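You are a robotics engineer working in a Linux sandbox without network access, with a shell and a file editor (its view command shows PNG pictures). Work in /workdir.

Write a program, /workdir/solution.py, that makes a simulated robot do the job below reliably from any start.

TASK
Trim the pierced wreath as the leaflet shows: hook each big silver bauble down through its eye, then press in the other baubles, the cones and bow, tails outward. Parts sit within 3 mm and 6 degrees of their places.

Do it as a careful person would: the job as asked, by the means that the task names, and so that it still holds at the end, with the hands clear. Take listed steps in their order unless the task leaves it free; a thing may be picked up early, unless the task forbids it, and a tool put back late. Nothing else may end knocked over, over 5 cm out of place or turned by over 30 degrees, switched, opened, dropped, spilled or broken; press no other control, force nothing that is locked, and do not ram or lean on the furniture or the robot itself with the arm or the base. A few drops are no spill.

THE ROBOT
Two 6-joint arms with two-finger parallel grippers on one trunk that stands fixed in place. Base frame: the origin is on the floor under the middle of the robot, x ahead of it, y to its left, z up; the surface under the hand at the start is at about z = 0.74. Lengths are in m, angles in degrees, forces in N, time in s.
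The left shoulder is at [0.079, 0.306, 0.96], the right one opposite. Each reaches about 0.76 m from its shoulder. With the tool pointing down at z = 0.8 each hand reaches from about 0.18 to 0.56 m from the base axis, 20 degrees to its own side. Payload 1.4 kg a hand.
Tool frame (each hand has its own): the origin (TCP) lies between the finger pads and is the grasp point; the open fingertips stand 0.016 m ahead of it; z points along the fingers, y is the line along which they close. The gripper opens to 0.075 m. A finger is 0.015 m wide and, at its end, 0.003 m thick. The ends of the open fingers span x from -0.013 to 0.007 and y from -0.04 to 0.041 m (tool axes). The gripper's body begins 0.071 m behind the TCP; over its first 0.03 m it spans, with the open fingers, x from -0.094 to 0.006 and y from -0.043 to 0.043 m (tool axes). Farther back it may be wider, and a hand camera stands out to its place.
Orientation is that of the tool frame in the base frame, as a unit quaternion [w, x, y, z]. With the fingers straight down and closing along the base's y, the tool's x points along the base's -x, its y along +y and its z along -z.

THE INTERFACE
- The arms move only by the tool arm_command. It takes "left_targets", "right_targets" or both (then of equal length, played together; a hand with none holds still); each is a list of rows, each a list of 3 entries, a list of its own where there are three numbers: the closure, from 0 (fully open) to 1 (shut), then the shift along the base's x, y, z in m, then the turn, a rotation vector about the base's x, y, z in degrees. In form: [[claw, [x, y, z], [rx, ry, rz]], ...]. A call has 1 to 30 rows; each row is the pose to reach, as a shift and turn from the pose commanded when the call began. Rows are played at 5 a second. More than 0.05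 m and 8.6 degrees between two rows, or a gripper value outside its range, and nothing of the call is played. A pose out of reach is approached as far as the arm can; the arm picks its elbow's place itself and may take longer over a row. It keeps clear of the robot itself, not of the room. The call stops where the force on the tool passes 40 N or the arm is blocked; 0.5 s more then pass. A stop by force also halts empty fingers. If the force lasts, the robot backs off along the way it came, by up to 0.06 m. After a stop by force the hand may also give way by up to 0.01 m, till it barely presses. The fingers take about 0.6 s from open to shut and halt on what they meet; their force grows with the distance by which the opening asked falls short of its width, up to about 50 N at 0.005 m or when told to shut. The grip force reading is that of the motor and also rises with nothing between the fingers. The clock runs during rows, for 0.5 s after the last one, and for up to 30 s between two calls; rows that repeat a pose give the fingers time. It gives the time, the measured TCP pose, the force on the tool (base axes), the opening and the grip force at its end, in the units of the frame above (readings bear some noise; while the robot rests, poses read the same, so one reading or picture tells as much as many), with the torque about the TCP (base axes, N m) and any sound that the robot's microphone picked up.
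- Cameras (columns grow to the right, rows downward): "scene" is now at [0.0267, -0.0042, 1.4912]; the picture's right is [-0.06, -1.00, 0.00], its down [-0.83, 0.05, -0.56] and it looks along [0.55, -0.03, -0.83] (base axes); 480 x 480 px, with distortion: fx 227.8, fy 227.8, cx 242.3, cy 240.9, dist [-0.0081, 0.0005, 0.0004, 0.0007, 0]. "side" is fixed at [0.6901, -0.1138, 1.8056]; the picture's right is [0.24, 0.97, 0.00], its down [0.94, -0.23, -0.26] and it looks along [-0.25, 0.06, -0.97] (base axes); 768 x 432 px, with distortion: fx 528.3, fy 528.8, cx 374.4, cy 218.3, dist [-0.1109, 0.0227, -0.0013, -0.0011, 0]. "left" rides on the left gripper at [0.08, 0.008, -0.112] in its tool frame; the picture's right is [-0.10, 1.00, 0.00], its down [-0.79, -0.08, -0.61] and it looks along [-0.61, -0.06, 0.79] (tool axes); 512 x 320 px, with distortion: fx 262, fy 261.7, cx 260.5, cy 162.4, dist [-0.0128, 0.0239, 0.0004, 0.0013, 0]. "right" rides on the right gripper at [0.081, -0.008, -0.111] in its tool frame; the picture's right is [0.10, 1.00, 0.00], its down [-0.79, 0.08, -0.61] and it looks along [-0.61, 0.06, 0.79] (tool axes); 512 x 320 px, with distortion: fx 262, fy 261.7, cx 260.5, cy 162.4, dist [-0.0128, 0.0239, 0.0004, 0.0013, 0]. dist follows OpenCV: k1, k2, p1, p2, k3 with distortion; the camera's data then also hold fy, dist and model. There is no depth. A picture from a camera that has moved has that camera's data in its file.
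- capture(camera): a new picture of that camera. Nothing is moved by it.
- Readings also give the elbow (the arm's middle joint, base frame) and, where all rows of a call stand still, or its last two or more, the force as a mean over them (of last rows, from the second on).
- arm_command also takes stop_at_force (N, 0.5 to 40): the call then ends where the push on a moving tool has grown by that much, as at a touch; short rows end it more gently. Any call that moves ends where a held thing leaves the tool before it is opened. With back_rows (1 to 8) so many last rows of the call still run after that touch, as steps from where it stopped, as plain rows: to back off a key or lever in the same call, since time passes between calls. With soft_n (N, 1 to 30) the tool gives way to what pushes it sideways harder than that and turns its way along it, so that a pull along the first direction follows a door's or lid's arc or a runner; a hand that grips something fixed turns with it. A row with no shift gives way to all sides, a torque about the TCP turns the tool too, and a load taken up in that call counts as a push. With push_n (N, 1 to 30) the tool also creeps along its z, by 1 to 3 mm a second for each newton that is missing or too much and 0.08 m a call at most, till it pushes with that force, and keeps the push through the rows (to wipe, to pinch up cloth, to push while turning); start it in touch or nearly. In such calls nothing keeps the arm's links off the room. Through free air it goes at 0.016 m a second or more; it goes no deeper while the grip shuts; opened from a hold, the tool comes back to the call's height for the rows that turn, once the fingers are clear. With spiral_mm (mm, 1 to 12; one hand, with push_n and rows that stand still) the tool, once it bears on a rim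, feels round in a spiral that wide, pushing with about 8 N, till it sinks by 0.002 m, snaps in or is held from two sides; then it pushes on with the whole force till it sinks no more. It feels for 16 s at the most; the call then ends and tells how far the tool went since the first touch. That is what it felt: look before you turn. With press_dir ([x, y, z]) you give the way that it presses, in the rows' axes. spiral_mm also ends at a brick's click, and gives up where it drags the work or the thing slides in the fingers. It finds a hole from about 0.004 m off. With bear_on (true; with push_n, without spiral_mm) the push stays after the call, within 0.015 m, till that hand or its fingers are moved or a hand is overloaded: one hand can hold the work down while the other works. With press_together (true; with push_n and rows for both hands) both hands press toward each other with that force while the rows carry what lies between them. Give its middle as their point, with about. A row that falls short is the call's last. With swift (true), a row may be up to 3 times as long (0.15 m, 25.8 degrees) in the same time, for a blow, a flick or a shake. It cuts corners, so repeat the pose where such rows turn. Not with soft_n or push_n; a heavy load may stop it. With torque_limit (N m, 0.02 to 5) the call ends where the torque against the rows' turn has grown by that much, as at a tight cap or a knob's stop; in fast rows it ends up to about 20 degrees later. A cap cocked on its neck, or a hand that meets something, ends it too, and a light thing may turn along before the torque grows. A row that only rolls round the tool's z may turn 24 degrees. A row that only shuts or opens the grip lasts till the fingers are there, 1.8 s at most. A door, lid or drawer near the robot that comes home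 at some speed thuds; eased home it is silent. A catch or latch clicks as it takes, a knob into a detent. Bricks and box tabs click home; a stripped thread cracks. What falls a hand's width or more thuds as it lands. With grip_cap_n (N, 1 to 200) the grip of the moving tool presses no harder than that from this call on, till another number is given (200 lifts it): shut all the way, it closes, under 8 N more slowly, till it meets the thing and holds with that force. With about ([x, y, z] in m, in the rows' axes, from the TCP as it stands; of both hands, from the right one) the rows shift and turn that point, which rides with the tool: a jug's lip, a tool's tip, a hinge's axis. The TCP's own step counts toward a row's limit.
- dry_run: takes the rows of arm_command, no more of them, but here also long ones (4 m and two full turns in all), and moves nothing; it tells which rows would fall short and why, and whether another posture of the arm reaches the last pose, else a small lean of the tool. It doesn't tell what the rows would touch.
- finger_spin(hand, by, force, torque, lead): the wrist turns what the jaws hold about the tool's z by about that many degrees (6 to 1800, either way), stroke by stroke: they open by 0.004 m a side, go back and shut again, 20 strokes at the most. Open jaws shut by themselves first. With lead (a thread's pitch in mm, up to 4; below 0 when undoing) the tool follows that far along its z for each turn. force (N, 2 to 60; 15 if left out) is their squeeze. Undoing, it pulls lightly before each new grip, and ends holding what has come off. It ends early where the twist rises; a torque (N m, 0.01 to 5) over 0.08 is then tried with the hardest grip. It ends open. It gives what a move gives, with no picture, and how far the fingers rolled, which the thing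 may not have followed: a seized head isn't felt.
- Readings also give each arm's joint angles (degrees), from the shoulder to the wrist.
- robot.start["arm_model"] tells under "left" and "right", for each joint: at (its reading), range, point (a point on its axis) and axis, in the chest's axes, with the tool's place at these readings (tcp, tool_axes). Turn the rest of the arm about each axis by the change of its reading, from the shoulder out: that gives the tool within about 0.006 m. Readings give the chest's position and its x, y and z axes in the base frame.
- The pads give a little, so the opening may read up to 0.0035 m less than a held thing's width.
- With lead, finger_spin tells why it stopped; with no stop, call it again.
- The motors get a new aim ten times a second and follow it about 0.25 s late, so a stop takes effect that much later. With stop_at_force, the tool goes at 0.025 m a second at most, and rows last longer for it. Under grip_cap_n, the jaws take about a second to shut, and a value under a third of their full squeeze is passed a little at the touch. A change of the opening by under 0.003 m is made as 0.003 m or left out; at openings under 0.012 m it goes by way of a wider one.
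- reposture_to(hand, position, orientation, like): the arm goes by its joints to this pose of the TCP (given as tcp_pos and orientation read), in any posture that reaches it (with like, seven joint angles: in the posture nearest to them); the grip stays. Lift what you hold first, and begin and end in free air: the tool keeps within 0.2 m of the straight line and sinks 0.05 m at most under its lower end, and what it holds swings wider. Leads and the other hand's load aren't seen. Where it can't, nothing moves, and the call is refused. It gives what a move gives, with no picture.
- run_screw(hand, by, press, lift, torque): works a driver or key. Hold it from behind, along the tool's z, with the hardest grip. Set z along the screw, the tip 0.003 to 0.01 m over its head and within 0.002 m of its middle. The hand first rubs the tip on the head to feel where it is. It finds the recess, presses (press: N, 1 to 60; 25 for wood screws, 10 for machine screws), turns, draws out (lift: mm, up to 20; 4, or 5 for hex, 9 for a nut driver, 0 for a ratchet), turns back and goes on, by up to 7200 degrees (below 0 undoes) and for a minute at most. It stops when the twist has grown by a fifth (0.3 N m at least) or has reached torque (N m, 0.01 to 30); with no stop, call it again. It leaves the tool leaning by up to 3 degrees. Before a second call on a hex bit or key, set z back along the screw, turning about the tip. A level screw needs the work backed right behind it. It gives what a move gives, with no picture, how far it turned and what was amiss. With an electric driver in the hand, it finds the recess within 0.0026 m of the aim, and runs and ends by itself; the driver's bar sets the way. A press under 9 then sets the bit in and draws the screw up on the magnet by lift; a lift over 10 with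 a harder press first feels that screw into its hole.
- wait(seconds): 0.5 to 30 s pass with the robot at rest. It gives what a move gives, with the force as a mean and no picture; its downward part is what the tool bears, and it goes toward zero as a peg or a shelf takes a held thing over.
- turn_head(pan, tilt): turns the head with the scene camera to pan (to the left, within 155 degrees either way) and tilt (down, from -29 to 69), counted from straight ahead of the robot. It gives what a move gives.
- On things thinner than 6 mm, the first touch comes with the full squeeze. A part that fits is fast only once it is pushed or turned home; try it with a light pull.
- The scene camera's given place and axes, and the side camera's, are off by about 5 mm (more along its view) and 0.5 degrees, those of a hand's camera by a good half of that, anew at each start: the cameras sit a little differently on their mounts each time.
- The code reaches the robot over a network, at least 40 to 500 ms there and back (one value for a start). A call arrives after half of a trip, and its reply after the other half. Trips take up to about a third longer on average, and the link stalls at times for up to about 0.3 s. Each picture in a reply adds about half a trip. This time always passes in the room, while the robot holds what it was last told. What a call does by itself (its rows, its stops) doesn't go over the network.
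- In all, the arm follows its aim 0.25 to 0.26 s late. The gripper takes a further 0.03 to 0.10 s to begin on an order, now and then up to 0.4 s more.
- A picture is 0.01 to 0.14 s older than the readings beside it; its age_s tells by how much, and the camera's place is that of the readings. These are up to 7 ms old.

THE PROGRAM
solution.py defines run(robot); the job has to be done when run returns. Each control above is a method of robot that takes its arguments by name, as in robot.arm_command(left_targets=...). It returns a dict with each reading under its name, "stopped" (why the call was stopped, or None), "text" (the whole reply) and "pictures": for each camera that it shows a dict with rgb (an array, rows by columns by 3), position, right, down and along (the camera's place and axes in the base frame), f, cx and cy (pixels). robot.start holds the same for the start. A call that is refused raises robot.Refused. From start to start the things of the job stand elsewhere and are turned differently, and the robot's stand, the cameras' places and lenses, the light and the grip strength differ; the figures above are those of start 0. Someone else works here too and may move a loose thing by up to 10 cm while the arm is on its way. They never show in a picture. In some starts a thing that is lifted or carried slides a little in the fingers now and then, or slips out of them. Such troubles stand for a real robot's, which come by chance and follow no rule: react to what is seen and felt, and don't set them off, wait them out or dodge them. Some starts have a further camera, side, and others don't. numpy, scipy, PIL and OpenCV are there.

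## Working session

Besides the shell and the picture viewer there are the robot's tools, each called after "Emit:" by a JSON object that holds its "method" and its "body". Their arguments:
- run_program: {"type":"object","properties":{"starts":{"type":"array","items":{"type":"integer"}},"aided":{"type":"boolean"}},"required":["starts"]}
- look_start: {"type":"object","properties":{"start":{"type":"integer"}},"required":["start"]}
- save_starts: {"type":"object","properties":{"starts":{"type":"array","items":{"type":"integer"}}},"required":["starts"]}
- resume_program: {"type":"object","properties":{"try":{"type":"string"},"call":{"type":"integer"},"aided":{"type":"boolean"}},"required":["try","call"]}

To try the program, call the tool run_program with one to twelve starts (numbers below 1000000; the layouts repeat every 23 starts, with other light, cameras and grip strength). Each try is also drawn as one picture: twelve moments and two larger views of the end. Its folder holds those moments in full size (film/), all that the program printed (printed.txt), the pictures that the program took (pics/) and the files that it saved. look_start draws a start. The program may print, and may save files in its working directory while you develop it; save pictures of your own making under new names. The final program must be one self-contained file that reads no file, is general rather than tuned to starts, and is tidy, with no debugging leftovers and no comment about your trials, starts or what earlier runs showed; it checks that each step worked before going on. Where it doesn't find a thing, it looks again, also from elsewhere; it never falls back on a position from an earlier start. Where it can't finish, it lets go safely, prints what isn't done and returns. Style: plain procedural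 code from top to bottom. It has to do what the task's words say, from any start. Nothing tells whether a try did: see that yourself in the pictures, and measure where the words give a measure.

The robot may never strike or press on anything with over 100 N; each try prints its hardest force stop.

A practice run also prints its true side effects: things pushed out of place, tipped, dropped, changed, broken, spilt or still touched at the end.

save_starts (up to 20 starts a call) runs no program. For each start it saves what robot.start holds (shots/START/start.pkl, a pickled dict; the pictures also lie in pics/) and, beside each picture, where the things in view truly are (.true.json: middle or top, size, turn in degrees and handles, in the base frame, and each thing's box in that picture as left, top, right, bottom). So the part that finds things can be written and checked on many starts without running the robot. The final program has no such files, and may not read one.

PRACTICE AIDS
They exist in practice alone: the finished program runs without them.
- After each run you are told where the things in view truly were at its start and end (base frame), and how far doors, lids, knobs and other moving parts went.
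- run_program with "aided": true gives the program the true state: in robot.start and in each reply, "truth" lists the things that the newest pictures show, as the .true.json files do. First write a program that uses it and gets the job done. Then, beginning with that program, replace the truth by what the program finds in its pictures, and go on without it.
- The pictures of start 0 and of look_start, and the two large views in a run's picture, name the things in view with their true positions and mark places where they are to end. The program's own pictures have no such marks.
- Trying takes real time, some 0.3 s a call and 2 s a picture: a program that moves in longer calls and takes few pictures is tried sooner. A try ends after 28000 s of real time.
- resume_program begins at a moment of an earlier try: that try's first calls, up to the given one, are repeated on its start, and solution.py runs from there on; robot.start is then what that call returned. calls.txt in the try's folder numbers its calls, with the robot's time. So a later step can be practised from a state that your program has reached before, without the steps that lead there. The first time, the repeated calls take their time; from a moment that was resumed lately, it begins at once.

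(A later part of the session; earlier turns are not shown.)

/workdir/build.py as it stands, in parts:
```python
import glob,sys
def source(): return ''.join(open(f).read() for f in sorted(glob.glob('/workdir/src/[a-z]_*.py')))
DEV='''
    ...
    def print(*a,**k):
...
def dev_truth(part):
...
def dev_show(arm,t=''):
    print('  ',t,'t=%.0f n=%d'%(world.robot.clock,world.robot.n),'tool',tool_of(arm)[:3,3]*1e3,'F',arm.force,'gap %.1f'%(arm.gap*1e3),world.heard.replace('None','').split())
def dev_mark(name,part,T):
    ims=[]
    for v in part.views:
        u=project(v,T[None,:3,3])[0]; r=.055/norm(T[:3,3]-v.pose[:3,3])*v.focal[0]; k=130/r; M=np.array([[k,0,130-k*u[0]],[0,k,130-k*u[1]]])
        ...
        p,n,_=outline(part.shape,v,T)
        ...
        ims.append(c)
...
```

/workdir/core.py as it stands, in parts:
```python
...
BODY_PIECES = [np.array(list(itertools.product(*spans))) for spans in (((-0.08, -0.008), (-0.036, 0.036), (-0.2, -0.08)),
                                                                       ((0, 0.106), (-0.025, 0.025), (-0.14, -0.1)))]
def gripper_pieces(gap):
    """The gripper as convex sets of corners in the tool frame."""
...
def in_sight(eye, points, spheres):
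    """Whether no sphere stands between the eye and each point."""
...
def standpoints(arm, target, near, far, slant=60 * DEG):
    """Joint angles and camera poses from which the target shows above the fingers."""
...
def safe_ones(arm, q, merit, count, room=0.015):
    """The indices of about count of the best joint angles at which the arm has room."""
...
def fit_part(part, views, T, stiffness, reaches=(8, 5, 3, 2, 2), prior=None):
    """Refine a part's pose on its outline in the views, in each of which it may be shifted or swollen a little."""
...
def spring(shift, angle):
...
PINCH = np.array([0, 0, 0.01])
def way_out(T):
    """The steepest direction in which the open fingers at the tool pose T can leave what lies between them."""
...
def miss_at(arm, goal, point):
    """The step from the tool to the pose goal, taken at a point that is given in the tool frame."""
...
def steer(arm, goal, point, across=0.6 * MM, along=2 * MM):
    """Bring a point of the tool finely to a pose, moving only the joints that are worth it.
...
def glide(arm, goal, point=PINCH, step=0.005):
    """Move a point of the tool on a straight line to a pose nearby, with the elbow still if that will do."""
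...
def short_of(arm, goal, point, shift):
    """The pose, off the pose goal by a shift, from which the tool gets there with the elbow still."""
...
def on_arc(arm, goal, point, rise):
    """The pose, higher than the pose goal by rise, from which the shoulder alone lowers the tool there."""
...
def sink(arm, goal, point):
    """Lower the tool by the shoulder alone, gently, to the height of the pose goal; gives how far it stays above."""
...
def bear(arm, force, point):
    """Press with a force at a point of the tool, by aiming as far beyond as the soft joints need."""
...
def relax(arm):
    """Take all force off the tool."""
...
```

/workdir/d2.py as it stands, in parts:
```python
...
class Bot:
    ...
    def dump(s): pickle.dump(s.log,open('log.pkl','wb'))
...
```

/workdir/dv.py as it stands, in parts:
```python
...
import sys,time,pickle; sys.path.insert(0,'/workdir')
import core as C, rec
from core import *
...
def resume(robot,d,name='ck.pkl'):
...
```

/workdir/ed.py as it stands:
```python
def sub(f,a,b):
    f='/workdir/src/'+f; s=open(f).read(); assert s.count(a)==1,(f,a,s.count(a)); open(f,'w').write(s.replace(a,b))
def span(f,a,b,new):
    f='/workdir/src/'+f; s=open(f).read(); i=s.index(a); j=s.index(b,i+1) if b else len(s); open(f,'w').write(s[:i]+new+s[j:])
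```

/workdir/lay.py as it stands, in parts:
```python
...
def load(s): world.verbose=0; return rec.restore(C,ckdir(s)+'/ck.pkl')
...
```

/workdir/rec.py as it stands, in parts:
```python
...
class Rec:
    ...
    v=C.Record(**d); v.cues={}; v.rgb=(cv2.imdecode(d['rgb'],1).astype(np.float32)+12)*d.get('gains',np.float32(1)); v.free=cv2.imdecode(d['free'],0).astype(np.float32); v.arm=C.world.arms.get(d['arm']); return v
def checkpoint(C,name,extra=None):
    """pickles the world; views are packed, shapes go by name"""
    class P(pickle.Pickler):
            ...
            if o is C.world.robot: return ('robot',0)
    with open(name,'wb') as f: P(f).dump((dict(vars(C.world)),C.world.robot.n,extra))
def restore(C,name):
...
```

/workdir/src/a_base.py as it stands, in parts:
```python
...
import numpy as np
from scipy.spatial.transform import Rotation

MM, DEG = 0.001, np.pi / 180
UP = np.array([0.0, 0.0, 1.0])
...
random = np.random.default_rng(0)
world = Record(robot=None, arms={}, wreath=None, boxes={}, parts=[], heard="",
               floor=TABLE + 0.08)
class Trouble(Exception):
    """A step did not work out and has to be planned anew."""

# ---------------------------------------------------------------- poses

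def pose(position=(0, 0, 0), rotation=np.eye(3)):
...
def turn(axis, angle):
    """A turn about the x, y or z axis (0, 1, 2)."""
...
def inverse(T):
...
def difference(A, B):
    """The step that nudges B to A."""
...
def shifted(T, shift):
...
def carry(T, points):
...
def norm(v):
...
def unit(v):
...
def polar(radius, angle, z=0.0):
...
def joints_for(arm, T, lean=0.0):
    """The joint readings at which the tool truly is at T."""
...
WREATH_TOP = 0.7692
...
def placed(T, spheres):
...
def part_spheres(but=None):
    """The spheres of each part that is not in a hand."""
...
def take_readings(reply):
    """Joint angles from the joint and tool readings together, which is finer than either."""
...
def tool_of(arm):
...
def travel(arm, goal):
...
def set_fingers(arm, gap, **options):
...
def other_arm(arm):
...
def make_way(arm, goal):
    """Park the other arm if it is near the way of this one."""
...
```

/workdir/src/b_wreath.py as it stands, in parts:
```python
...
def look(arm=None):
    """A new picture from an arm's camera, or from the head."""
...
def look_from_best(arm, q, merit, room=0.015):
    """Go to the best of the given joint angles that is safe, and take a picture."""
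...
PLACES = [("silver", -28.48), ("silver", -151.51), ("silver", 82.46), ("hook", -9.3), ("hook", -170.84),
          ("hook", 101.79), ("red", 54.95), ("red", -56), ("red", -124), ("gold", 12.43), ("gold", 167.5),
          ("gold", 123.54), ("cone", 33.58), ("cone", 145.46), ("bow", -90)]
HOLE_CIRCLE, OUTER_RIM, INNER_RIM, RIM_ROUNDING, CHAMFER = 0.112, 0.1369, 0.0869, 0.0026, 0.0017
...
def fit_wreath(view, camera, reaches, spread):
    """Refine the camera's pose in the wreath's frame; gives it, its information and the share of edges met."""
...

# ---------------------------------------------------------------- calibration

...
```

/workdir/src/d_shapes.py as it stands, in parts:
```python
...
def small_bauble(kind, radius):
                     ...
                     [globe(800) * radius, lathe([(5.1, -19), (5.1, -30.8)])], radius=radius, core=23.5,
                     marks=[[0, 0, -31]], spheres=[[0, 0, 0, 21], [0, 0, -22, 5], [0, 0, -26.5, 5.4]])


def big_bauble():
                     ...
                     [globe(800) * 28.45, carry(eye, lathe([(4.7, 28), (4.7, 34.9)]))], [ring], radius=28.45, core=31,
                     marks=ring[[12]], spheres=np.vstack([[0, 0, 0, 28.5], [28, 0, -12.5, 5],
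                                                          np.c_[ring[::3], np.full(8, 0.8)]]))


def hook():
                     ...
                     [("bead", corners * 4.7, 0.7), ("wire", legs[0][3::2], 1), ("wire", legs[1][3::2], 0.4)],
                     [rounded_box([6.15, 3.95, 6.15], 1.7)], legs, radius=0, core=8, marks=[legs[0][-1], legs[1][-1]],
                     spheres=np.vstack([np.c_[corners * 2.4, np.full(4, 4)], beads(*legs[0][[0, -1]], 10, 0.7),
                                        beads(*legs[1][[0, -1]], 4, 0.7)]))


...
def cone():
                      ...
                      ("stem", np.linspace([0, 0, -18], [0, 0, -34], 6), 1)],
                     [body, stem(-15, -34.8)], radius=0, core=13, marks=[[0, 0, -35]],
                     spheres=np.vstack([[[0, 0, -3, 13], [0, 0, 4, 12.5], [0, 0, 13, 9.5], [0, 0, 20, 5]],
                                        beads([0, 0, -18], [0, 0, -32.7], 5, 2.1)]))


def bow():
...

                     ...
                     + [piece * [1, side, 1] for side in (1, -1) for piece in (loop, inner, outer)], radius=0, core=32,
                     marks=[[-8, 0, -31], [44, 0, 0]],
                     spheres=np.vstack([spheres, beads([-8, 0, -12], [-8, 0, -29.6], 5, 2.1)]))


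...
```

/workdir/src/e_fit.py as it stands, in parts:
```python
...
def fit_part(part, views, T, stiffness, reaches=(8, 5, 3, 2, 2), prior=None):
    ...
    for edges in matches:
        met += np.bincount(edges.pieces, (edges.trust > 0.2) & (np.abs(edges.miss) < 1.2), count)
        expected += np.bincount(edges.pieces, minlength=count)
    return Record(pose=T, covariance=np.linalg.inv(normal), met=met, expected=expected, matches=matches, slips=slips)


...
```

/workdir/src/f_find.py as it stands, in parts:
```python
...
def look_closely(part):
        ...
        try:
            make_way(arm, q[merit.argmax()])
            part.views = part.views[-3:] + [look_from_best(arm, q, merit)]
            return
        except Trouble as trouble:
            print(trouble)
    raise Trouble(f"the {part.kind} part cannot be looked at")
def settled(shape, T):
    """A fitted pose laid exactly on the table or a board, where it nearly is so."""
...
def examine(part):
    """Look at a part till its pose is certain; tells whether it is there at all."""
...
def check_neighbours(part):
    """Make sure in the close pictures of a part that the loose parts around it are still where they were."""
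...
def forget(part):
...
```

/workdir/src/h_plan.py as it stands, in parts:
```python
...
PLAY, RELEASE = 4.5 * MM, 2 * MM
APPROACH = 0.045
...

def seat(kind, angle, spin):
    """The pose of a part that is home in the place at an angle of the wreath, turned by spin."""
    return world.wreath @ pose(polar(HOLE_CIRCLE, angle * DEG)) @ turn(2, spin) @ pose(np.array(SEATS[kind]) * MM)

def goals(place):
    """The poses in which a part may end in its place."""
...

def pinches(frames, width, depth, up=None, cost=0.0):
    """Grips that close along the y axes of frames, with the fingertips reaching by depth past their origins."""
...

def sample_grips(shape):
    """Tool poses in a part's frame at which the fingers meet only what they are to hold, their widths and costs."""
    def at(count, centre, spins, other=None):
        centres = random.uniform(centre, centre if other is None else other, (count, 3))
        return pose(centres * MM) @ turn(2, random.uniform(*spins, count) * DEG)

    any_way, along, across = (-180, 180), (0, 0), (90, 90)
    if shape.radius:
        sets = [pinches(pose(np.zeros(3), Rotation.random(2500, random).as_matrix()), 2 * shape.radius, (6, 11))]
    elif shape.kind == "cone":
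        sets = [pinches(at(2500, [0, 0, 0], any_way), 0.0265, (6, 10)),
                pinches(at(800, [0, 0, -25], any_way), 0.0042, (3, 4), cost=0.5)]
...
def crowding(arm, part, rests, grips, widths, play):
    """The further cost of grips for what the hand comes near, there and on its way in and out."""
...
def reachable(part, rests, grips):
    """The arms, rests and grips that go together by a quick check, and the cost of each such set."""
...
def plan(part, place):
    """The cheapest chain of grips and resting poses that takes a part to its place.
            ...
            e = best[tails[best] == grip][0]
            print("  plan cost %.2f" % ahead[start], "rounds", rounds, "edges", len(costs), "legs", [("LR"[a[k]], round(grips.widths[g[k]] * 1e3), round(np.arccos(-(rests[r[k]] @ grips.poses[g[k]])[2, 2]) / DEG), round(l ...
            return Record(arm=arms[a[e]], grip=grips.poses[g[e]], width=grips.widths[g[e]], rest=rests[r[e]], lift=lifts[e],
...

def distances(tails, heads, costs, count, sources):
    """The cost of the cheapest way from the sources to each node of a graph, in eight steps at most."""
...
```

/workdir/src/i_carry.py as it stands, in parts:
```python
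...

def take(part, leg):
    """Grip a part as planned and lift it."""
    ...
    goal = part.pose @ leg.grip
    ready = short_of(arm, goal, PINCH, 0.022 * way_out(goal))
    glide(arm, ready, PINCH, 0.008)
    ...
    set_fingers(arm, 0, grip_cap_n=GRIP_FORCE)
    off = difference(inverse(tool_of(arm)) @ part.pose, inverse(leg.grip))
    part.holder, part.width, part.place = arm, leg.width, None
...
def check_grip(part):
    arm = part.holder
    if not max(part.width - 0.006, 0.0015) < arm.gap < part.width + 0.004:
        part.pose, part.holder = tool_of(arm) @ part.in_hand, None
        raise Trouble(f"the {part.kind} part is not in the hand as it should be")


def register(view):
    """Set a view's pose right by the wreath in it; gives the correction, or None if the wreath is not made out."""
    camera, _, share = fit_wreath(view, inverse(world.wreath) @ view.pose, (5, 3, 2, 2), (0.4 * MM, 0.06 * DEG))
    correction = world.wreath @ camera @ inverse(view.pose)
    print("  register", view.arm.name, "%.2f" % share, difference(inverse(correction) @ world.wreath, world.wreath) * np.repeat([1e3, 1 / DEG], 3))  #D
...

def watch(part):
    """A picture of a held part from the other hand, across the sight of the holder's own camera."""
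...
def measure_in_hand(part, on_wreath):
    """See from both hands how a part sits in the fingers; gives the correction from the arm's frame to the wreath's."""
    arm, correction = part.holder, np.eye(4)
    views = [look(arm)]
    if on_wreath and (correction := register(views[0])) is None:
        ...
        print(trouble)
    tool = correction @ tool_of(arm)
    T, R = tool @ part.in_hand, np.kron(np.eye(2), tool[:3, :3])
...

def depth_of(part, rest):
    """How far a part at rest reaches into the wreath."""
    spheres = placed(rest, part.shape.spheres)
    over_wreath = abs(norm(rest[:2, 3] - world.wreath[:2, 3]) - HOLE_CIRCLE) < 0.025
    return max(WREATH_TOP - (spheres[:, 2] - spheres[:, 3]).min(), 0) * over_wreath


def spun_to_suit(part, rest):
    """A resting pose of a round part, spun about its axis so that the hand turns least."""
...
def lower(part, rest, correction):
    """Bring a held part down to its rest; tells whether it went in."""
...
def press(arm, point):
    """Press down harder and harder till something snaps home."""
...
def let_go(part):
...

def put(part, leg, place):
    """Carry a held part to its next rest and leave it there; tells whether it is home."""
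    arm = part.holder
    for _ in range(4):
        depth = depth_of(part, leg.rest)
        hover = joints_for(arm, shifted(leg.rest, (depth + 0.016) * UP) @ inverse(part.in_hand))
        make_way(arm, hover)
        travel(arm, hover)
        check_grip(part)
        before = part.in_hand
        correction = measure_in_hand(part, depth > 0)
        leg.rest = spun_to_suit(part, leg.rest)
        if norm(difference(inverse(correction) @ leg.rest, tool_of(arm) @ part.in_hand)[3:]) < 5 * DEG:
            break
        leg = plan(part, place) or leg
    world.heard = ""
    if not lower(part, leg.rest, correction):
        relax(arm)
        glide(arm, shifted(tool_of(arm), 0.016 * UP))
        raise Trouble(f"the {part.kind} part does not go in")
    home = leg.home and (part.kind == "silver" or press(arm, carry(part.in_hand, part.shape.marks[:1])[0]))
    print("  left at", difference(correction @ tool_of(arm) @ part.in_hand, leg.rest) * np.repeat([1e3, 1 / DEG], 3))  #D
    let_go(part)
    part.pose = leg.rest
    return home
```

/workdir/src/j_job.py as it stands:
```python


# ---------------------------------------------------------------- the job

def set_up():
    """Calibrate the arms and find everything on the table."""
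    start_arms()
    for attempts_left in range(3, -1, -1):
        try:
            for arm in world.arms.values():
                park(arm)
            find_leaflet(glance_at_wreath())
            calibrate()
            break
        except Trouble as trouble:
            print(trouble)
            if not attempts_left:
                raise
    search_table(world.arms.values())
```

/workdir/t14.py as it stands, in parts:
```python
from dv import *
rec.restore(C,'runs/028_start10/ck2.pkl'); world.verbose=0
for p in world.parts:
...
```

```bash
cd /workdir && python3 - <<'E'
from ed import *
sub('h_plan.py','''def sample_grips(shape):
    """Tool poses in a part's frame at which the fingers meet only what they are to hold, their widths and costs."""
    def at(count, centre, spins, other=None):
        centres = random.uniform(centre, centre if other is None else other, (count, 3))
        return pose(centres * MM) @ turn(2, random.uniform(*spins, count) * DEG)

''','''def at(count, centre, spins, other=None):
    """Upright frames at a point of a part, or between two, in mm, turned by angles from a range in degrees."""
    centres = random.uniform(centre, centre if other is None else other, (count, 3))
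    return pose(centres * MM) @ turn(2, random.uniform(*spins, count) * DEG)


def sample_grips(shape):
    """Tool poses in a part's frame at which the fingers meet only what they are to hold, their widths and costs."""
''')
sub('h_plan.py','''def distances(tails''','''def plan_poke(part, rest):
    """The best way to press on the top of a part with the fingertips, down to a rest."""
    top, gap = POKES[part.kind]
    pokes = Record(**dict(zip(("poses", "widths", "costs"), pinches(at(3000, top, (-180, 180)), gap * MM, (0, 0), UP))))
    arms, (a, _, g, costs) = list(world.arms.values()), reachable(part, rest[None], pokes)
    costs += 3 * (1 + pokes.poses[g, 2, 2])
    for i, arm in enumerate(arms):
        own = a == i
        costs[own] += crowding(arm, part, rest[None][0 * g[own]], pokes.poses[g[own]], pokes.widths[g[own]], 0 * g[own])
    if not np.isfinite(costs).any():
        raise Trouble(f"there is no room to press on the {part.kind} part")
    return Record(arm=arms[a[costs.argmin()]], grip=pokes.poses[g[costs.argmin()]], width=gap * MM)


def distances(tails''')
sub('h_plan.py','''

def seat(kind''','''# Where the fingertips press on each part, and how far apart, in mm.
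POKES = {"hook": ([-1, 0, 6.15], 0), "cone": ([0, 0, 22.5], 9), "red": ([0, 0, 18.7], 16), "gold": ([0, 0, 19.3], 16),
         "bow": ([-8, 0, 7], 0)}


def seat(kind''')
sub('h_plan.py','round(costs[k], 1))','round(float(costs[k]), 1))')

span('i_carry.py','def take(part, leg):','    ready = short_of','''def approach(part, leg, gap):
    """Bring the open hand over a part and see from there just where it is; gives its pose in the arm's own frame."""
    arm, goal = leg.arm, part.pose @ leg.grip
    hover = joints_for(arm, shifted(goal, APPROACH * way_out(goal)))
    make_way(arm, hover)
    set_fingers(arm, gap)
    travel(arm, hover)
    view = look(arm)
    correction = register(view) if is_on_wreath(part.pose) else np.eye(4)
    fit = fit_part(part, [view], part.pose, spring([1.2 * MM, 1.2 * MM, 0.4 * MM], 0.7 * DEG), (6, 4, 3, 2))
    print("  before the grip", difference(fit.pose, part.pose) * np.repeat([1e3, 1 / DEG], 3), fit.met, fit.expected)  #D
    if fit.met.sum() < 0.35 * fit.expected.sum():
        raise Trouble(f"the {part.kind} part has moved")
    part.pose = settled(part.shape, fit.pose)
    return inverse(correction) @ part.pose


def take(part, leg):
    """Grip a part as planned and lift it."""
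    arm, T = leg.arm, approach(part, leg, leg.width + 2 * PLAY)
    goal = T @ leg.grip
''')
sub('i_carry.py','off = difference(inverse(tool_of(arm)) @ part.pose, inverse(leg.grip))','off = difference(inverse(tool_of(arm)) @ T, inverse(leg.grip))')
span('i_carry.py','def register(view):','def watch(part)','')
span('i_carry.py','    arm, correction = part.holder, np.eye(4)\n','    tool = correction @','''    arm = part.holder
    views = [look(arm)]
    correction = register(views[0]) if on_wreath else np.eye(4)
    try:
        views.append(watch(part))
        if not on_wreath or not try_to_register(views[1]):
            views[1].pose = correction @ views[1].pose
    except Trouble as trouble:
        print(trouble)
''')
span('i_carry.py','def depth_of(part, rest):','def spun_to_suit','''def depth_of(part, rest):
    """How far a part at rest reaches into the wreath."""
    spheres = placed(rest, part.shape.spheres)
    return max(WREATH_TOP - (spheres[:, 2] - spheres[:, 3]).min(), 0) * is_on_wreath(rest)


''')
span('i_carry.py','def put(part, leg, place):',None,'''def put(part, leg, place):
    """Carry a held part to its next rest and leave it there."""
    arm = part.holder
    for _ in range(4):
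        depth = depth_of(part, leg.rest)
        hover = joints_for(arm, shifted(leg.rest, (depth + 0.016) * UP) @ inverse(part.in_hand))
        make_way(arm, hover)
        travel(arm, hover)
        check_grip(part)
        correction = measure_in_hand(part, depth > 0)
        leg.rest = spun_to_suit(part, leg.rest)
        if norm(difference(inverse(correction) @ leg.rest, tool_of(arm) @ part.in_hand)[3:]) < 5 * DEG:
            break
        leg = plan(part, place) or leg
    world.heard = ""
    if not lower(part, shifted(leg.rest, leg.lift * UP), correction):
        relax(arm)
        glide(arm, shifted(tool_of(arm), 0.016 * UP))
        raise Trouble(f"the {part.kind} part does not go in")
    if leg.home and not leg.lift and part.kind != "silver" and press(arm, carry(part.in_hand, part.shape.marks[:1])[0]):
        part.place = place
    print("  left at", difference(correction @ tool_of(arm) @ part.in_hand, leg.rest) * np.repeat([1e3, 1 / DEG], 3))  #D
    let_go(part)
    part.pose = leg.rest


def poke(part, place):
    """Press a part that stands in its place home with the fingertips."""
    rest = nearest_goal(part, place, True)
    leg = plan_poke(part, rest)
    arm, T = leg.arm, approach(part, leg, leg.width)
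    point = carry(inverse(leg.grip), np.array([POKES[part.kind][0]]) * MM)[0]
    goal = pose(carry(T @ leg.grip, point[None])[0], (rest @ leg.grip)[:3, :3]) @ pose(-point)
    near = on_arc(arm, goal, point, 3.5 * MM)
    ready = short_of(arm, near, point, 0.012 * UP)
    glide(arm, ready, point, 0.008)
    steer(arm, ready, point, 1.5 * MM, 4 * MM)
    glide(arm, near, point)
    steer(arm, near, point, MM, 2 * MM)
    world.heard = ""
    dev_show(arm, "poke from %s" % (miss_at(arm, goal, point) * np.repeat([1e3, 1 / DEG], 3)))  #D
    sink(arm, goal, point)
    bear(arm, -3 * UP, point)
    if press(arm, point):
        part.place, part.pose = place, rest
    glide(arm, shifted(tool_of(arm), 0.015 * UP))
    glide(arm, shifted(goal, APPROACH * UP), PINCH, 0.008)
''')
sub('h_plan.py','''def pinches(frames''','''def nearest_goal(part, place, any_heading=False):
    """The pose at home that is nearest to a part's."""
    spun = any_heading or part.kind in ("red", "gold", "cone")
    R = world.wreath[:3, :3].T @ part.pose[:3, :3]
    return seat(part.kind, PLACES[place][1], np.arctan2(R[1, 0] - R[0, 1], R[0, 0] + R[1, 1])) if spun else goals(place)[0]


def pinches(frames''')
sub('b_wreath.py','''# ---------------------------------------------------------------- calibration''','''def is_on_wreath(T):
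    return abs(norm(T[:2, 3] - world.wreath[:2, 3]) - HOLE_CIRCLE) < 0.025 and T[2, 3] > WREATH_TOP


def register(view):
    """Set a view's pose right by the wreath in it; gives the correction from the arm's frame to the wreath's."""
    camera, _, share = fit_wreath(view, inverse(world.wreath) @ view.pose, (5, 3, 2, 2), (0.4 * MM, 0.06 * DEG))
    correction = world.wreath @ camera @ inverse(view.pose)
    print("  register", view.arm.name, "%.2f" % share, difference(inverse(correction) @ world.wreath, world.wreath) * np.repeat([1e3, 1 / DEG], 3))  #D
    if share < 0.45:
        raise WreathLost("the wreath is not made out where it was")
    view.pose = world.wreath @ camera
    return correction


def try_to_register(view):
    try:
        return register(view) is not None
    except WreathLost:
        return False


# ---------------------------------------------------------------- calibration''')
sub('a_base.py','''# ---------------------------------------------------------------- poses''','''class WreathLost(Trouble):
    """The wreath has to be found anew."""


# ---------------------------------------------------------------- poses''')
sub('f_find.py','''            part.views = part.views[-3:] + [look_from_best(arm, q, merit)]
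''','''            part.views = part.views[-3:] + [look_from_best(arm, q, merit)]
            if is_on_wreath(part.pose):
                try_to_register(part.views[-1])
''')
open('/workdir/src/j_job.py','a').write('''

def stands_in(part, place):
    """Whether a part stands in the hole of a place, at whatever depth."""
    mouth = carry(inverse(part.pose), carry(world.wreath, polar(HOLE_CIRCLE, PLACES[place][1] * DEG)[None]))[0]
    tip = part.shape.marks[0]
    return part.pose[2, 2] > np.cos(25 * DEG) and norm(mouth[:2] - tip[:2]) < 3.5 * MM and mouth[2] > tip[2] + MM


def choose_part(place):
    kind, goal = PLACES[place][0], goals(place)[0]
    loose = [part for part in world.parts if part.kind == kind and part.place is None]
    return min(loose, key=lambda part: norm(part.pose[:3, 3] - goal[:3, 3]) - (part is world.current))


def advance(place):
    """Take the next step toward filling a place."""
    part = world.current = choose_part(place)
    if not part.holder:
        if not examine(part):
            forget(part)
            raise Trouble(f"the {part.kind} part is not where it was")
        off = difference(part.pose, nearest_goal(part, place))
        print("  off", off * np.repeat([1e3, 1 / DEG], 3), stands_in(part, place))  #D
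        dev_mark("seen", part, part.pose)  #D
        if part.kind == "silver" and norm(off[:3]) < 2.5 * MM and norm(off[3:]) < 3.5 * DEG:
            part.place = place
            return
        if part.kind != "silver" and stands_in(part, place) and abs(off[5]) < 5 * DEG:
            return poke(part, place)
        check_neighbours(part)
    leg = plan(part, place)
    if leg is None:
        raise Trouble(f"there is no way to bring the {part.kind} part to its place")
    if not part.holder:
        take(part, leg)
    put(part, leg, place)


def is_filled(place):
    return any(part.place == place for part in world.parts)
''')
sub('a_base.py','heard="",','heard="", current=None,')
E
python3 build.py && cat > solution.py <<'E'
import sys; sys.path.insert(0,'/workdir')
from dv import *
import traceback
def run(robot):
    world.robot=rec.Rec(robot)
    resume(robot,'028_start10','ck2.pkl'); world.verbose=0
    world.boxes.update(pickle.load(open('/workdir/v/boards.pkl','rb'))[10])
    for p in world.parts:
        if p.kind=='silver': p.pose=goals(p.place)[0]
    for k in range(3):
        print('STEP',k,world.robot.n)
        try: advance(3)
        except Trouble as t: print('TROUBLE',t)
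        take_readings(world.robot.wait(seconds=.5)); rec.checkpoint(C,'ck_%d.pkl'%world.robot.n)
        if is_filled(3): break
    p=world.current
    if not p.holder: examine(p); dev_mark('end',p,p.pose); print('END',difference(p.pose,nearest_goal(p,3))*np.repeat([1e3,1/DEG],3))
E
python3 -c "
import pickle
b=pickle.load(open('v/boards.pkl','rb')); print(type(b), type(b[10]), b[10].keys() if hasattr(b[10],'keys') else b[10])"; sed -i 's/^import core as C, rec$/import core as C, rec/; ' dv.py; grep -n "^from core" dv.py
```

```text
<class 'dict'> <class 'dict'> dict_keys(['leaflet', 'left', 'right'])
4:from core import *
```

Emit:
{"method": "resume_program", "body": {"try": "028_start10", "call": 233, "aided": true}}

```text
start 10: the program ran to its end; ended at 661 s after 87 calls; force stops 0; side effects: none; picture: runs/032_start10/film.png
truly, at the start (base frame, m): pierced wreath middle [0.417, -0.063, 0.756], turned -90.0 degrees; big eyed bauble middle [0.296, 0.26, 0.786], turned -149.0 degrees; big eyed bauble middle [0.371, 0.26, 0.786], turned -149.0 degrees; big eyed bauble middle [0.446, 0.26, 0.786], turned -149.0 degrees; beaded wreath hook middle [0.546, 0.141, 0.744], turned -157.0 degrees; capless red bauble middle [0.33, -0.448, 0.758], turned 75.0 degrees; capless gold bauble middle [0.275, -0.185, 0.758], turned -66.0 degrees; beaded wreath hook middle [0.248, 0.147, 0.744], turned 88.0 degrees; capless red bauble middle [0.342, -0.316, 0.782], turned -90.0 degrees; capless gold bauble middle [0.342, -0.388, 0.782], turned -90.0 degrees; beaded wreath hook middle [0.416, 0.325, 0.744], turned -105.0 degrees; capless red bauble middle [0.404, -0.316, 0.782], turned -90.0 degrees; capless gold bauble middle [0.61, -0.351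, 0.758], turned 12.0 degrees; stemmed pine cone middle [0.521, -0.471, 0.753], turned -102.0 degrees; stemmed pine cone middle [0.432, -0.488, 0.753], turned 72.0 degrees; velvet bow middle [0.51, -0.352, 0.77], turned -90.0 degrees
truly, at the end (base frame, m): pierced wreath middle [0.417, -0.062, 0.756], turned -90.0 degrees; big eyed bauble middle [0.372, 0.039, 0.788], turned 109.0 degrees; big eyed bauble middle [0.372, -0.164, 0.788], turned 71.0 degrees; big eyed bauble middle [0.528, -0.068, 0.789], turned -176.0 degrees; beaded wreath hook middle [0.546, 0.141, 0.744], turned -157.0 degrees; capless red bauble middle [0.33, -0.448, 0.758], turned 75.0 degrees; capless gold bauble middle [0.275, -0.185, 0.758], turned -66.0 degrees; beaded wreath hook middle [0.264, -0.049, 0.771], turned -123.0 degrees; capless red bauble middle [0.342, -0.316, 0.782], turned -90.0 degrees; capless gold bauble middle [0.342, -0.388, 0.782], turned -90.0 degrees; beaded wreath hook middle [0.416, 0.325, 0.744], turned -105.0 degrees; capless red bauble middle [0.404, -0.316, 0.782], turned -90.0 degrees; capless gold bauble middle [0.61, -0.351, 0.758], turned 12.0 degrees; stemmed pine cone middle [0.521, -0.471, 0.753], turned -102.0 degrees; stemmed pine cone middle [0.432, -0.488, 0.753], turned 72.0 degrees; velvet bow middle [0.51, -0.352, 0.77], turned -90.0 degrees
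```

```bash
cd /workdir && cat runs/032_start10/log.txt; ls runs/032_start10
```

```text
STEP 0 233
  examine hook [264.7  143.43 743.18] z [ 1.   -0.07 -0.01] [49. 31. 17.] [61. 31. 18.] ('TRUE', [0.248, 0.147, 0.744], 88.0, 90)
  off [-141.42  314.75  -41.21  -89.69   55.99  -93.15] False
  plan cost 7.05 rounds 4 edges 284168 legs [('L', 12, 8, -1000, 1.7), ('L', 12, 8, 0, 1.7), ('R', 19, 53, -1000, 1.2), ('R', 19, 37, 7, 2.4)]
  before the grip [-0.37  0.23 -0.04  0.16  0.11  0.3 ] [14. 13.  9.] [19. 13.  9.]
   at grip [ 0.93 -0.84  0.78 -0.38 -0.55  0.14] t=499 n=243 tool [263.37 142.3  758.16] F [-3.4  1.3  1.8] gap 22.4 []
   closed on 12.3 t=501 n=244 tool [263.43 142.16 758.18] F [-1.9  0.3 -0.1] gap 12.0 []
  in hand [-1.51 -0.   -1.57  0.99 13.42 -0.1 ] [10. 23.  2.] [13. 25.  3.] ('TRUE', [0.376, 0.182, 0.79], -93.0, 89)
  plan cost 6.01 rounds 10 edges 286459 legs [('L', 12, 21, 0, 1.2), ('L', 19, 43, -1000, 1.2), ('L', 19, 47, 7, 1.5), ('R', 8, 8, -1000, 1.0), ('R', 8, 8, 0, 1.0)]
  in hand [-0.23  0.   -0.13 -0.37  0.72  0.66] [ 0. 12.  0.] [10. 12.  0.] ('TRUE', [0.416, 0.325, 0.744], -105.0, 90)
  any way [-0.44  0.   -0.26 -0.63  0.84  1.1 ] [ 0. 12.  0.] [ 9. 12.  0.]
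   above [ 0.28 -0.08 -0.11  0.08  0.01 -0.85] t=541 n=262 tool [481.81 241.37 788.13] F [1.  1.9 0.5] gap 12.0 []
   sunk [-0.46  0.11 -1.85  0.1   0.2  -0.83] stays 1.8 t=545 n=265 tool [480.51 241.53 785.18] F [-4.2  0.5  5.3] gap 12.0 []
   bears [-0.69 -0.   -1.66  0.09  0.19 -0.84] t=546 n=266 tool [480.74 241.64 785.  ] F [-4.3 -0.5 -0.2] gap 12.0 []
  left at [ 0.14  0.09  1.62 -0.09 -0.19  0.84]
STEP 1 271
  examine hook [482.62 241.25 772.51] z [-0.08  1.    0.  ] [65. 30. 11.] [95. 32. 14.] ('TRUE', [0.483, 0.228, 0.772], -173.0, 90)
  off [ 76.5  412.57 -13.71 -86.49 -26.92 -19.61] False
  plan cost 4.76 rounds 7 edges 283553 legs [('L', 19, 41, -1000, 1.2), ('L', 19, 49, 7, 1.5), ('R', 8, 10, -1000, 1.0), ('R', 8, 10, 0, 1.0)]
  before the grip [ 1.08  0.67 -0.02  0.03 -0.02  0.47] [24. 16.  5.] [32. 18.  9.]
   at grip [-1.05 -0.23 -0.16  0.23  0.03  0.34] t=582 n=284 tool [484.88 241.11 784.87] F [-2.6 -0.1  3.9] gap 27.9 []
   closed on 19.4 t=584 n=285 tool [484.91 241.02 785.17] F [-2.7 -0.8  2.2] gap 18.3 []
  register left 0.56 [-0.06  0.88 -0.29  0.06  0.02  0.04]
  register right 0.66 [-0.63  0.16  0.87  0.06  0.05  0.04]
  in hand [-0.29 -0.07 -0.22  0.03 -0.16 -0.  ] [0. 8. 0.] [21.  8.  0.] ('TRUE', [0.416, 0.325, 0.744], -105.0, 90)
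  any way [  4.27  -3.15   6.76  13.98 -19.27  33.42] [ 0. 21.  5.] [29. 26.  8.]
  plan cost 3.12 rounds 2 edges 286784 legs [('L', 19, 28, 0, 1.1), ('R', 8, 2, -1000, 1.0), ('R', 8, 2, 0, 1.0)]
  register left 0.65 [-0.33  0.14  0.26  0.01  0.04  0.01]
  register right 0.80 [-0.02 -0.23  0.26  0.02  0.02 -0.03]
  in hand [-3.34  0.25 -2.67  1.71 -4.24 -0.51] [ 9. 15.  0.] [44. 26.  0.] ('TRUE', [0.546, 0.141, 0.744], -157.0, 90)
  any way [-4.38  1.3  -5.22  4.67 -3.41 -2.4 ] [22. 15.  0.] [38. 24.  0.]
   above [ 0.38  0.24  0.45 -1.11 -0.81 -0.75] t=630 n=305 tool [310.65 -49.24 819.34] F [-0.5  0.1 -0.1] gap 18.2 []
   sunk [ 1.06 -0.45  2.61 -1.38 -1.02 -0.73] stays 0.4 t=632 n=306 tool [309.1  -47.47 812.68] F [-3.8  3.7  2.2] gap 18.2 []
TROUBLE the left arm stopped: stopped in row 10 (left hand): the held thing left the tool; the commanded pose is now the measured one
STEP 2 308
  plan cost 3.15 rounds 3 edges 296562 legs [('L', 19, 23, 0, 1.1), ('R', 8, 8, -1000, 1.0), ('R', 8, 8, 0, 1.0)]
TROUBLE the hook part is not in the hand as it should be
  register left 0.79 [ 0.05 -0.71  0.33 -0.06 -0.01 -0.02]
  register left 0.82 [-0.5  -0.4   0.47 -0.04  0.03 -0.02]
  examine hook [291.05 -43.65 807.37] z [0.35 0.41 0.84] [22. 16.  9.] [86. 18. 12.] ('TRUE', [0.264, -0.049, 0.771], -123.0, 84)
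  register left 0.70 [-0.54  1.21 -0.54  0.1   0.1   0.04]
  examine hook [285.   -50.62 795.57] z [0.34 0.39 0.86] [23. 12. 10.] [103.  15.  10.] ('TRUE', [0.264, -0.049, 0.771], -123.0, 84)
END [-106.37  112.2    40.82   -0.32   -0.16   98.06]
calls.txt
ck_271.pkl
ck_308.pkl
ck_313.pkl
film
film.png
log.txt
m_0237_seen_hook.png
m_0249_hand_hook.png
m_0255_hand_hook.png
m_0276_seen_hook.png
m_0290_hand_hook.png
m_0295_hand_hook.png
m_0320_end_hook.png
pics
printed.txt
solution.py
```

View /workdir/runs/032_start10/film.png

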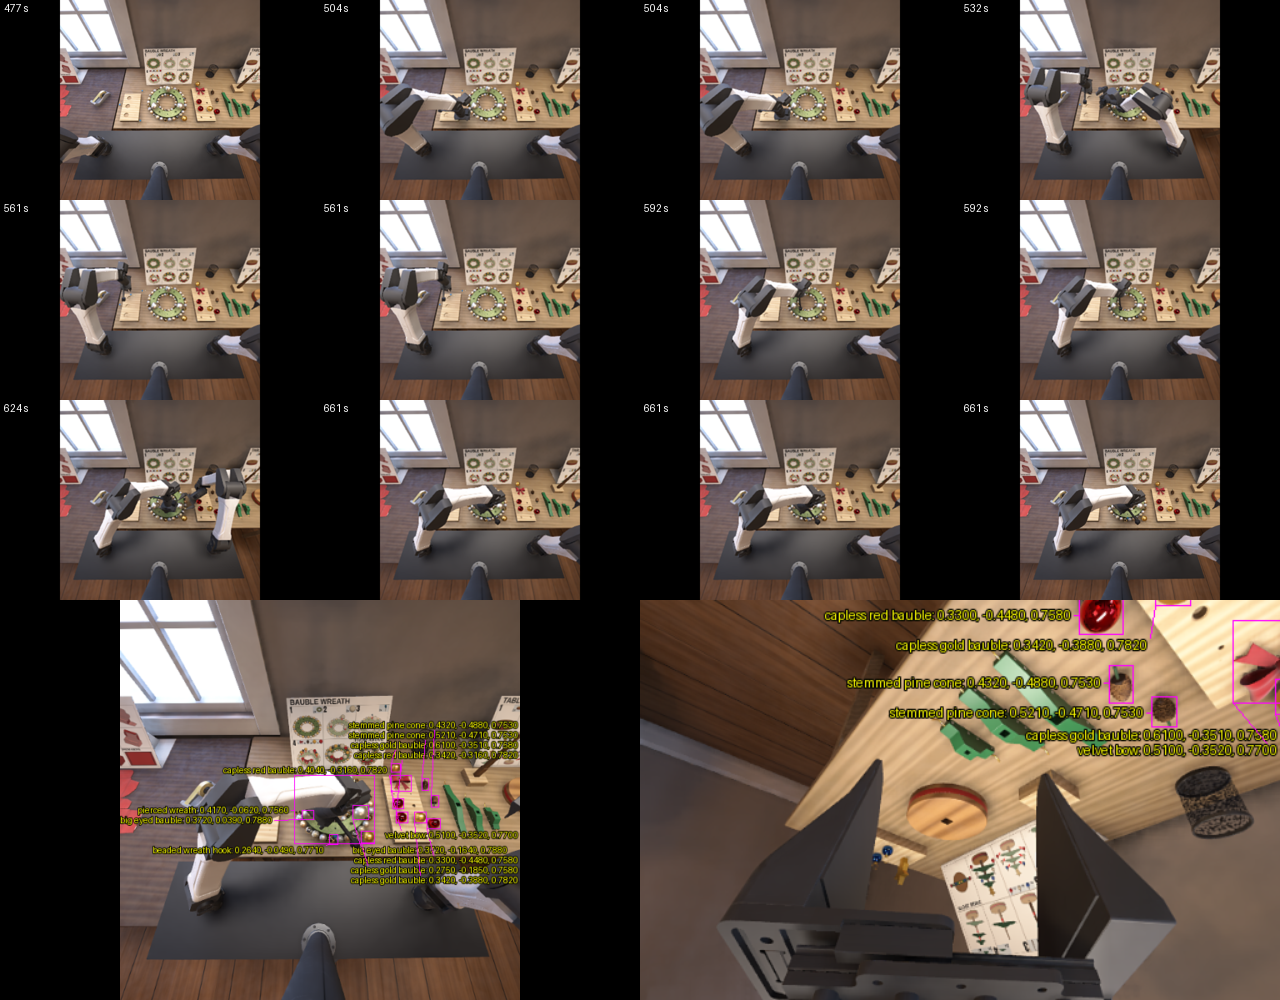

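```bash
cd /workdir && cat > mont.py <<'E'
import sys,glob,cv2,numpy as np
d=sys.argv[1]; pats=sys.argv[2:] or ['']
fs=sorted({f for p in pats for f in glob.glob(f'/workdir/runs/{d}/m_*{p}*.png')})
ims=[]
for f in fs:
    im=cv2.imread(f)
    for k in range(im.shape[1]//260):
        t=im[:,260*k:260*k+260].copy(); cv2.putText(t,f.split('/m_')[1][:-4]+' %d'%k,(3,12),0,.42,(0,255,255),1,cv2.LINE_AA); ims.append(t)
W=6
while len(ims)%W: ims.append(ims[0]*0)
cv2.imwrite('/workdir/v/a.png',np.vstack([np.hstack(ims[i:i+W]) for i in range(0,len(ims),W)]))
E
python3 mont.py 032_start10
```

```text
(no output)
```

View /workdir/v/a.png

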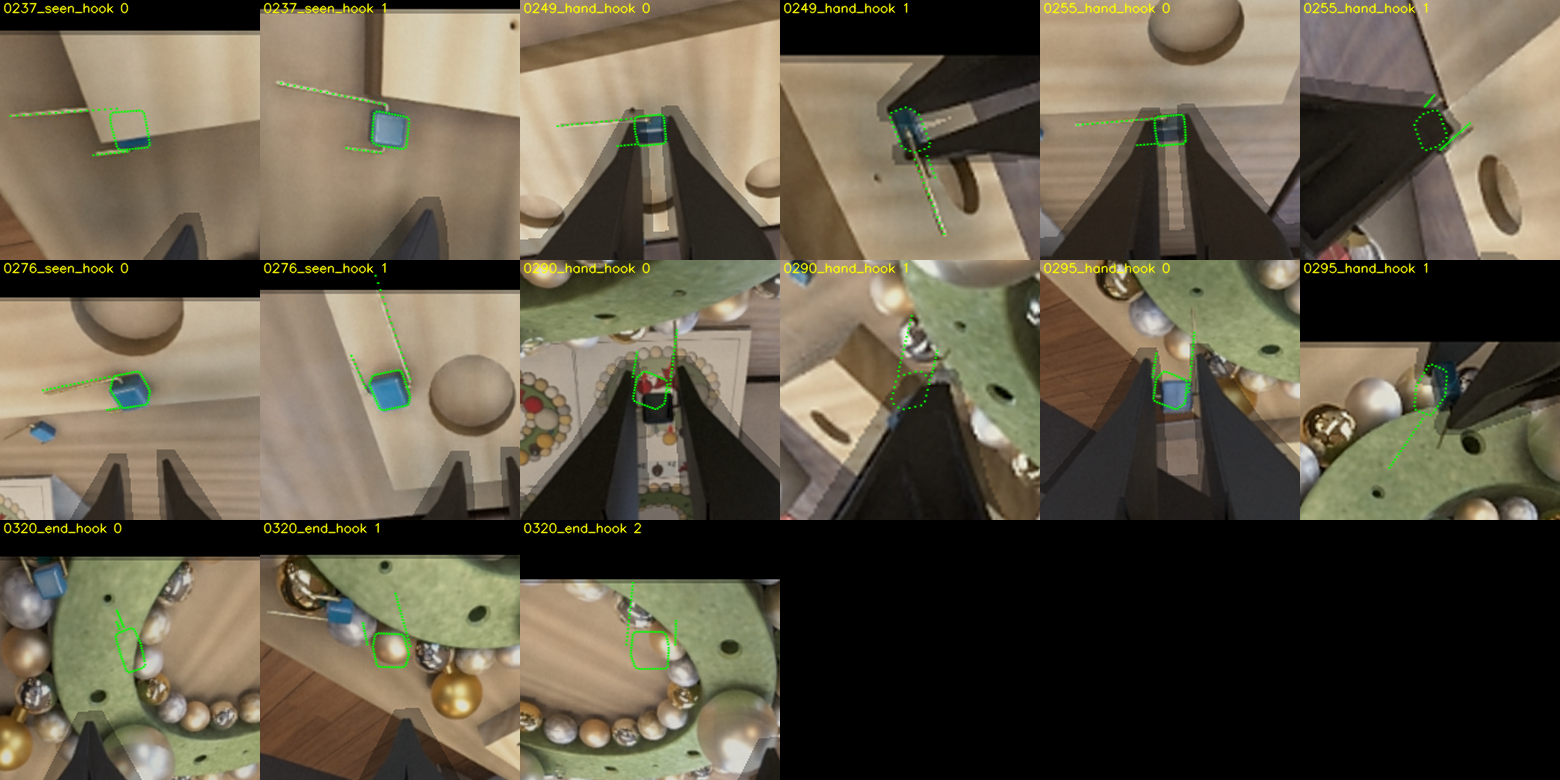

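```bash
cd /workdir && python3 - <<'E'
from ed import *
span('i_carry.py','def watch(part):','def depth_of(','''def clear_of_hand(arm, eyes, points):
    """Whether the line of sight from each eye through each point passes the arm's gripper with a margin."""
    frame = inverse(tool_of(arm))
    eyes, points = carry(frame, eyes)[:, None], carry(frame, points)
    clear = np.ones((len(eyes), len(points)), bool)
    for piece in gripper_pieces(arm.gap) + BODY_PIECES:
        faces = np.unique(ConvexHull(piece).equations.round(5), axis=0)
        slope = (points - eyes) @ faces[:, :3].T + 1e-12
        meets = (2.5 * MM - faces[:, 3] - eyes @ faces[:, :3].T) / slope
        clear &= np.where(slope < 0, meets, 0).max(-1) > np.where(slope > 0, meets, np.inf).min(-1)
    return clear


def plain_behind(eyes, points):
    """Whether each point shows against something else than the small balls along the wreath's rims."""
    sight = points - eyes[:, None]
    ground = points + sight * (WREATH_TOP - 0.003 - points[:, 2:]) / sight[..., 2:]
    aside = np.abs(norm(ground[..., :2] - world.wreath[:2, 3]) - HOLE_CIRCLE)
    return (aside < 0.023) | (aside > 0.06)


def watch(part, views):
    """A picture of a held part's stem, leg or eye from the other hand, across the sight of the earlier views."""
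    holder, arm = part.holder, other_arm(part.holder)
    T = tool_of(holder) @ part.in_hand
    marks = carry(T, np.linspace(part.shape.marks[0], part.shape.root, 6))
    q, cameras = standpoints(arm, marks[2], 0.14, 0.42, 72 * DEG)
    eyes, earlier = cameras[:, :3, 3], unit(np.array([view.pose[:3, 3] for view in views]) - marks[2])
    sights, across = unit(eyes - marks[2]), unit(np.cross(earlier[0], marks[0] - marks[-1]))
    shown = clear_of_hand(holder, eyes, marks) * (0.7 + 0.3 * plain_behind(eyes, marks))
    merit = (4 * np.abs(sights @ across) + 4 * np.minimum(norm(sights[:, None] - earlier).min(1), 0.5)
             - norm(eyes - marks[2]) / 0.07)
    best = safe_ones(arm, q, merit + 10 * shown.mean(1), 80)
    covers = np.vstack([placed(T, part.shape.spheres[part.shape.spheres[:, 3] > 0.01])] + part_spheres())
    shown = [(shown[i] * in_sight(eyes[i], marks, covers)).mean() for i in best]
    return look_from_best(arm, q[best], merit[best] + 10 * np.array(shown))


def fit_in_hand(part, views, tool):
    """The best fit of a held part, which may have slid in the fingers or turned about the line between them."""
    R, free = np.kron(np.eye(2), tool[:3, :3]), 8 * DEG if part.kind in ("red", "gold") else 2 * DEG
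    stiffness = R @ spring([1.5 * MM, 0.4 * MM, 1.5 * MM], [free, 5 * DEG, free]) @ R.T
    fits, merits = [], []
    for angle in (0, 9, -9, 18, -18, 30, -30, 44, -44):
        turned = pose(PINCH) @ turn(1, angle * DEG) @ pose(-PINCH)
        fits.append(fit := fit_part(part, views, tool @ turned @ part.in_hand, stiffness))
        merits.append((fit.met - 0.4 * fit.expected) @ part.shape.importance - abs(angle) / 5)
        if is_certain(part, fit) and angle == 0:
            break
    return fits[np.argmax(merits)]


def is_certain(part, fit):
    """Whether a fit has clearly met the part's stem, leg or eye, from sides enough to tell where its tip is."""
    telling, tip = part.shape.importance == 1, fit.pose[:3, :3] @ part.shape.marks[0]
    shares = [edges.met[telling[edges.pieces]].sum() / (telling[edges.pieces].sum() + 3) for edges in fit.matches]
    lever = np.c_[np.eye(3), np.cross(np.eye(3), tip).T]
    doubt = np.sqrt(np.trace((lever @ fit.covariance @ lever.T)[:2, :2]))
    print("    shares", np.array(shares), "doubt %.2f" % (doubt * 1e3))  #D
    return sum(share > 0.55 for share in shares) >= 2 and doubt < 1.1 * MM


def measure_in_hand(part, on_wreath):
    """See from both hands how a part sits in the fingers; gives the correction from the arm's frame to the wreath's."""
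    arm = part.holder
    part.views = [look(arm)]
    correction = register(part.views[0]) if on_wreath else np.eye(4)
    tool = correction @ tool_of(arm)
    for _ in range(3 if on_wreath else 1):
        try:
            part.views.append(view := watch(part, part.views))
            if not on_wreath or not try_to_register(view):
                view.pose = correction @ view.pose
        except Trouble as trouble:
            print(trouble)
        fit = fit_in_hand(part, part.views, tool)
        print("  in hand", difference(inverse(tool) @ fit.pose, part.in_hand) * np.repeat([1e3, 1 / DEG], 3), fit.met, fit.expected, dev_truth(part))  #D
        if is_certain(part, fit):
            break
    dev_mark("hand", part, fit.pose, tool)  #D
    part.in_hand = inverse(tool) @ fit.pose
    return correction


''')
sub('a_base.py','from scipy.spatial.transform','from scipy.spatial import ConvexHull\nfrom scipy.spatial.transform')
sub('e_fit.py','''        met += np.bincount(edges.pieces, (edges.trust > 0.2) & (np.abs(edges.miss) < 1.2), count)
''','''        edges.met = (edges.trust > 0.2) & (np.abs(edges.miss) < 1.2)
        met += np.bincount(edges.pieces, edges.met, count)
''')
sub('d_shapes.py','marks=[[0, 0, -31]], spheres','marks=[[0, 0, -31]], root=[0, 0, -24], spheres')
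sub('d_shapes.py','marks=ring[[12]], spheres','marks=ring[[12]], root=cap[0], spheres')
sub('d_shapes.py','marks=[legs[0][-1], legs[1][-1]],\n','marks=[legs[0][-1], legs[1][-1]],\n                     root=legs[0][5],\n')
sub('d_shapes.py','marks=[[0, 0, -35]],\n','marks=[[0, 0, -35]], root=[0, 0, -20],\n')
sub('d_shapes.py','marks=[[-8, 0, -31], [44, 0, 0]],\n','marks=[[-8, 0, -31], [44, 0, 0]], root=[-8, 0, -16],\n')
s=open('build.py').read()
s=s.replace("def dev_mark(name,part,T):\n    ims=[]","def dev_mark(name,part,T,extra=None):\n    import rec,sys\n    if world.robot is None: return\n    rec.checkpoint(sys.modules[__name__],'d_%04d_%s_%s.pkl'%(world.robot.n,name,part.kind),(part,T,extra,getattr(world.robot,'truth',None)),part)\n    ims=[]")
open('build.py','w').write(s)
s=open('rec.py').read()
s=s.replace("def checkpoint(C,name,extra=None):","def checkpoint(C,name,extra=None,only=None):")
s=s.replace("""    with open(name,'wb') as f: P(f).dump((dict(vars(C.world)),C.world.robot.n,extra))""","""    keep=[(p,p.views) for p in C.world.parts if p is not only and p is not getattr(C.world,'current',None)]
    for p,v in keep: p.views=[]
    w=dict(vars(C.world))
    if only is not None: w.pop('surveyed',None)
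    with open(name,'wb') as f: P(f).dump((w,C.world.robot.n,extra))
    for p,v in keep: p.views=v""")
open('rec.py','w').write(s)
E
python3 build.py && cat > solution.py <<'E'
import sys; sys.path.insert(0,'/workdir')
from dv import *
def run(robot):
    world.robot=rec.Rec(robot)
    resume(robot,'032_start10','ck_271.pkl')
    for k in range(3):
        print('STEP',k,world.robot.n)
        try: advance(3)
        except Trouble as t: print('TROUBLE',t)
        take_readings(world.robot.wait(seconds=.5)); rec.checkpoint(C,'ck_%d.pkl'%world.robot.n)
        if is_filled(3): break
    p=world.current
    if not p.holder: examine(p); dev_mark('end',p,p.pose); print('END',difference(p.pose,nearest_goal(p,3))*np.repeat([1e3,1/DEG],3))
E
sed -n 265,275p runs/032_start10/calls.txt; head -3 runs/032_start10/calls.txt
```

```text
265 544.7 s arm_command
266 546.2 s arm_command
267 547.6 s arm_command
268 549.0 s arm_command
269 551.2 s arm_command
270 553.1 s arm_command
271 554.2 s wait
272 560.9 s arm_command
273 562.7 s arm_command
274 562.8 s capture
275 567.1 s arm_command
1 2.8 s arm_command
2 5.6 s arm_command
3 6.7 s turn_head
```

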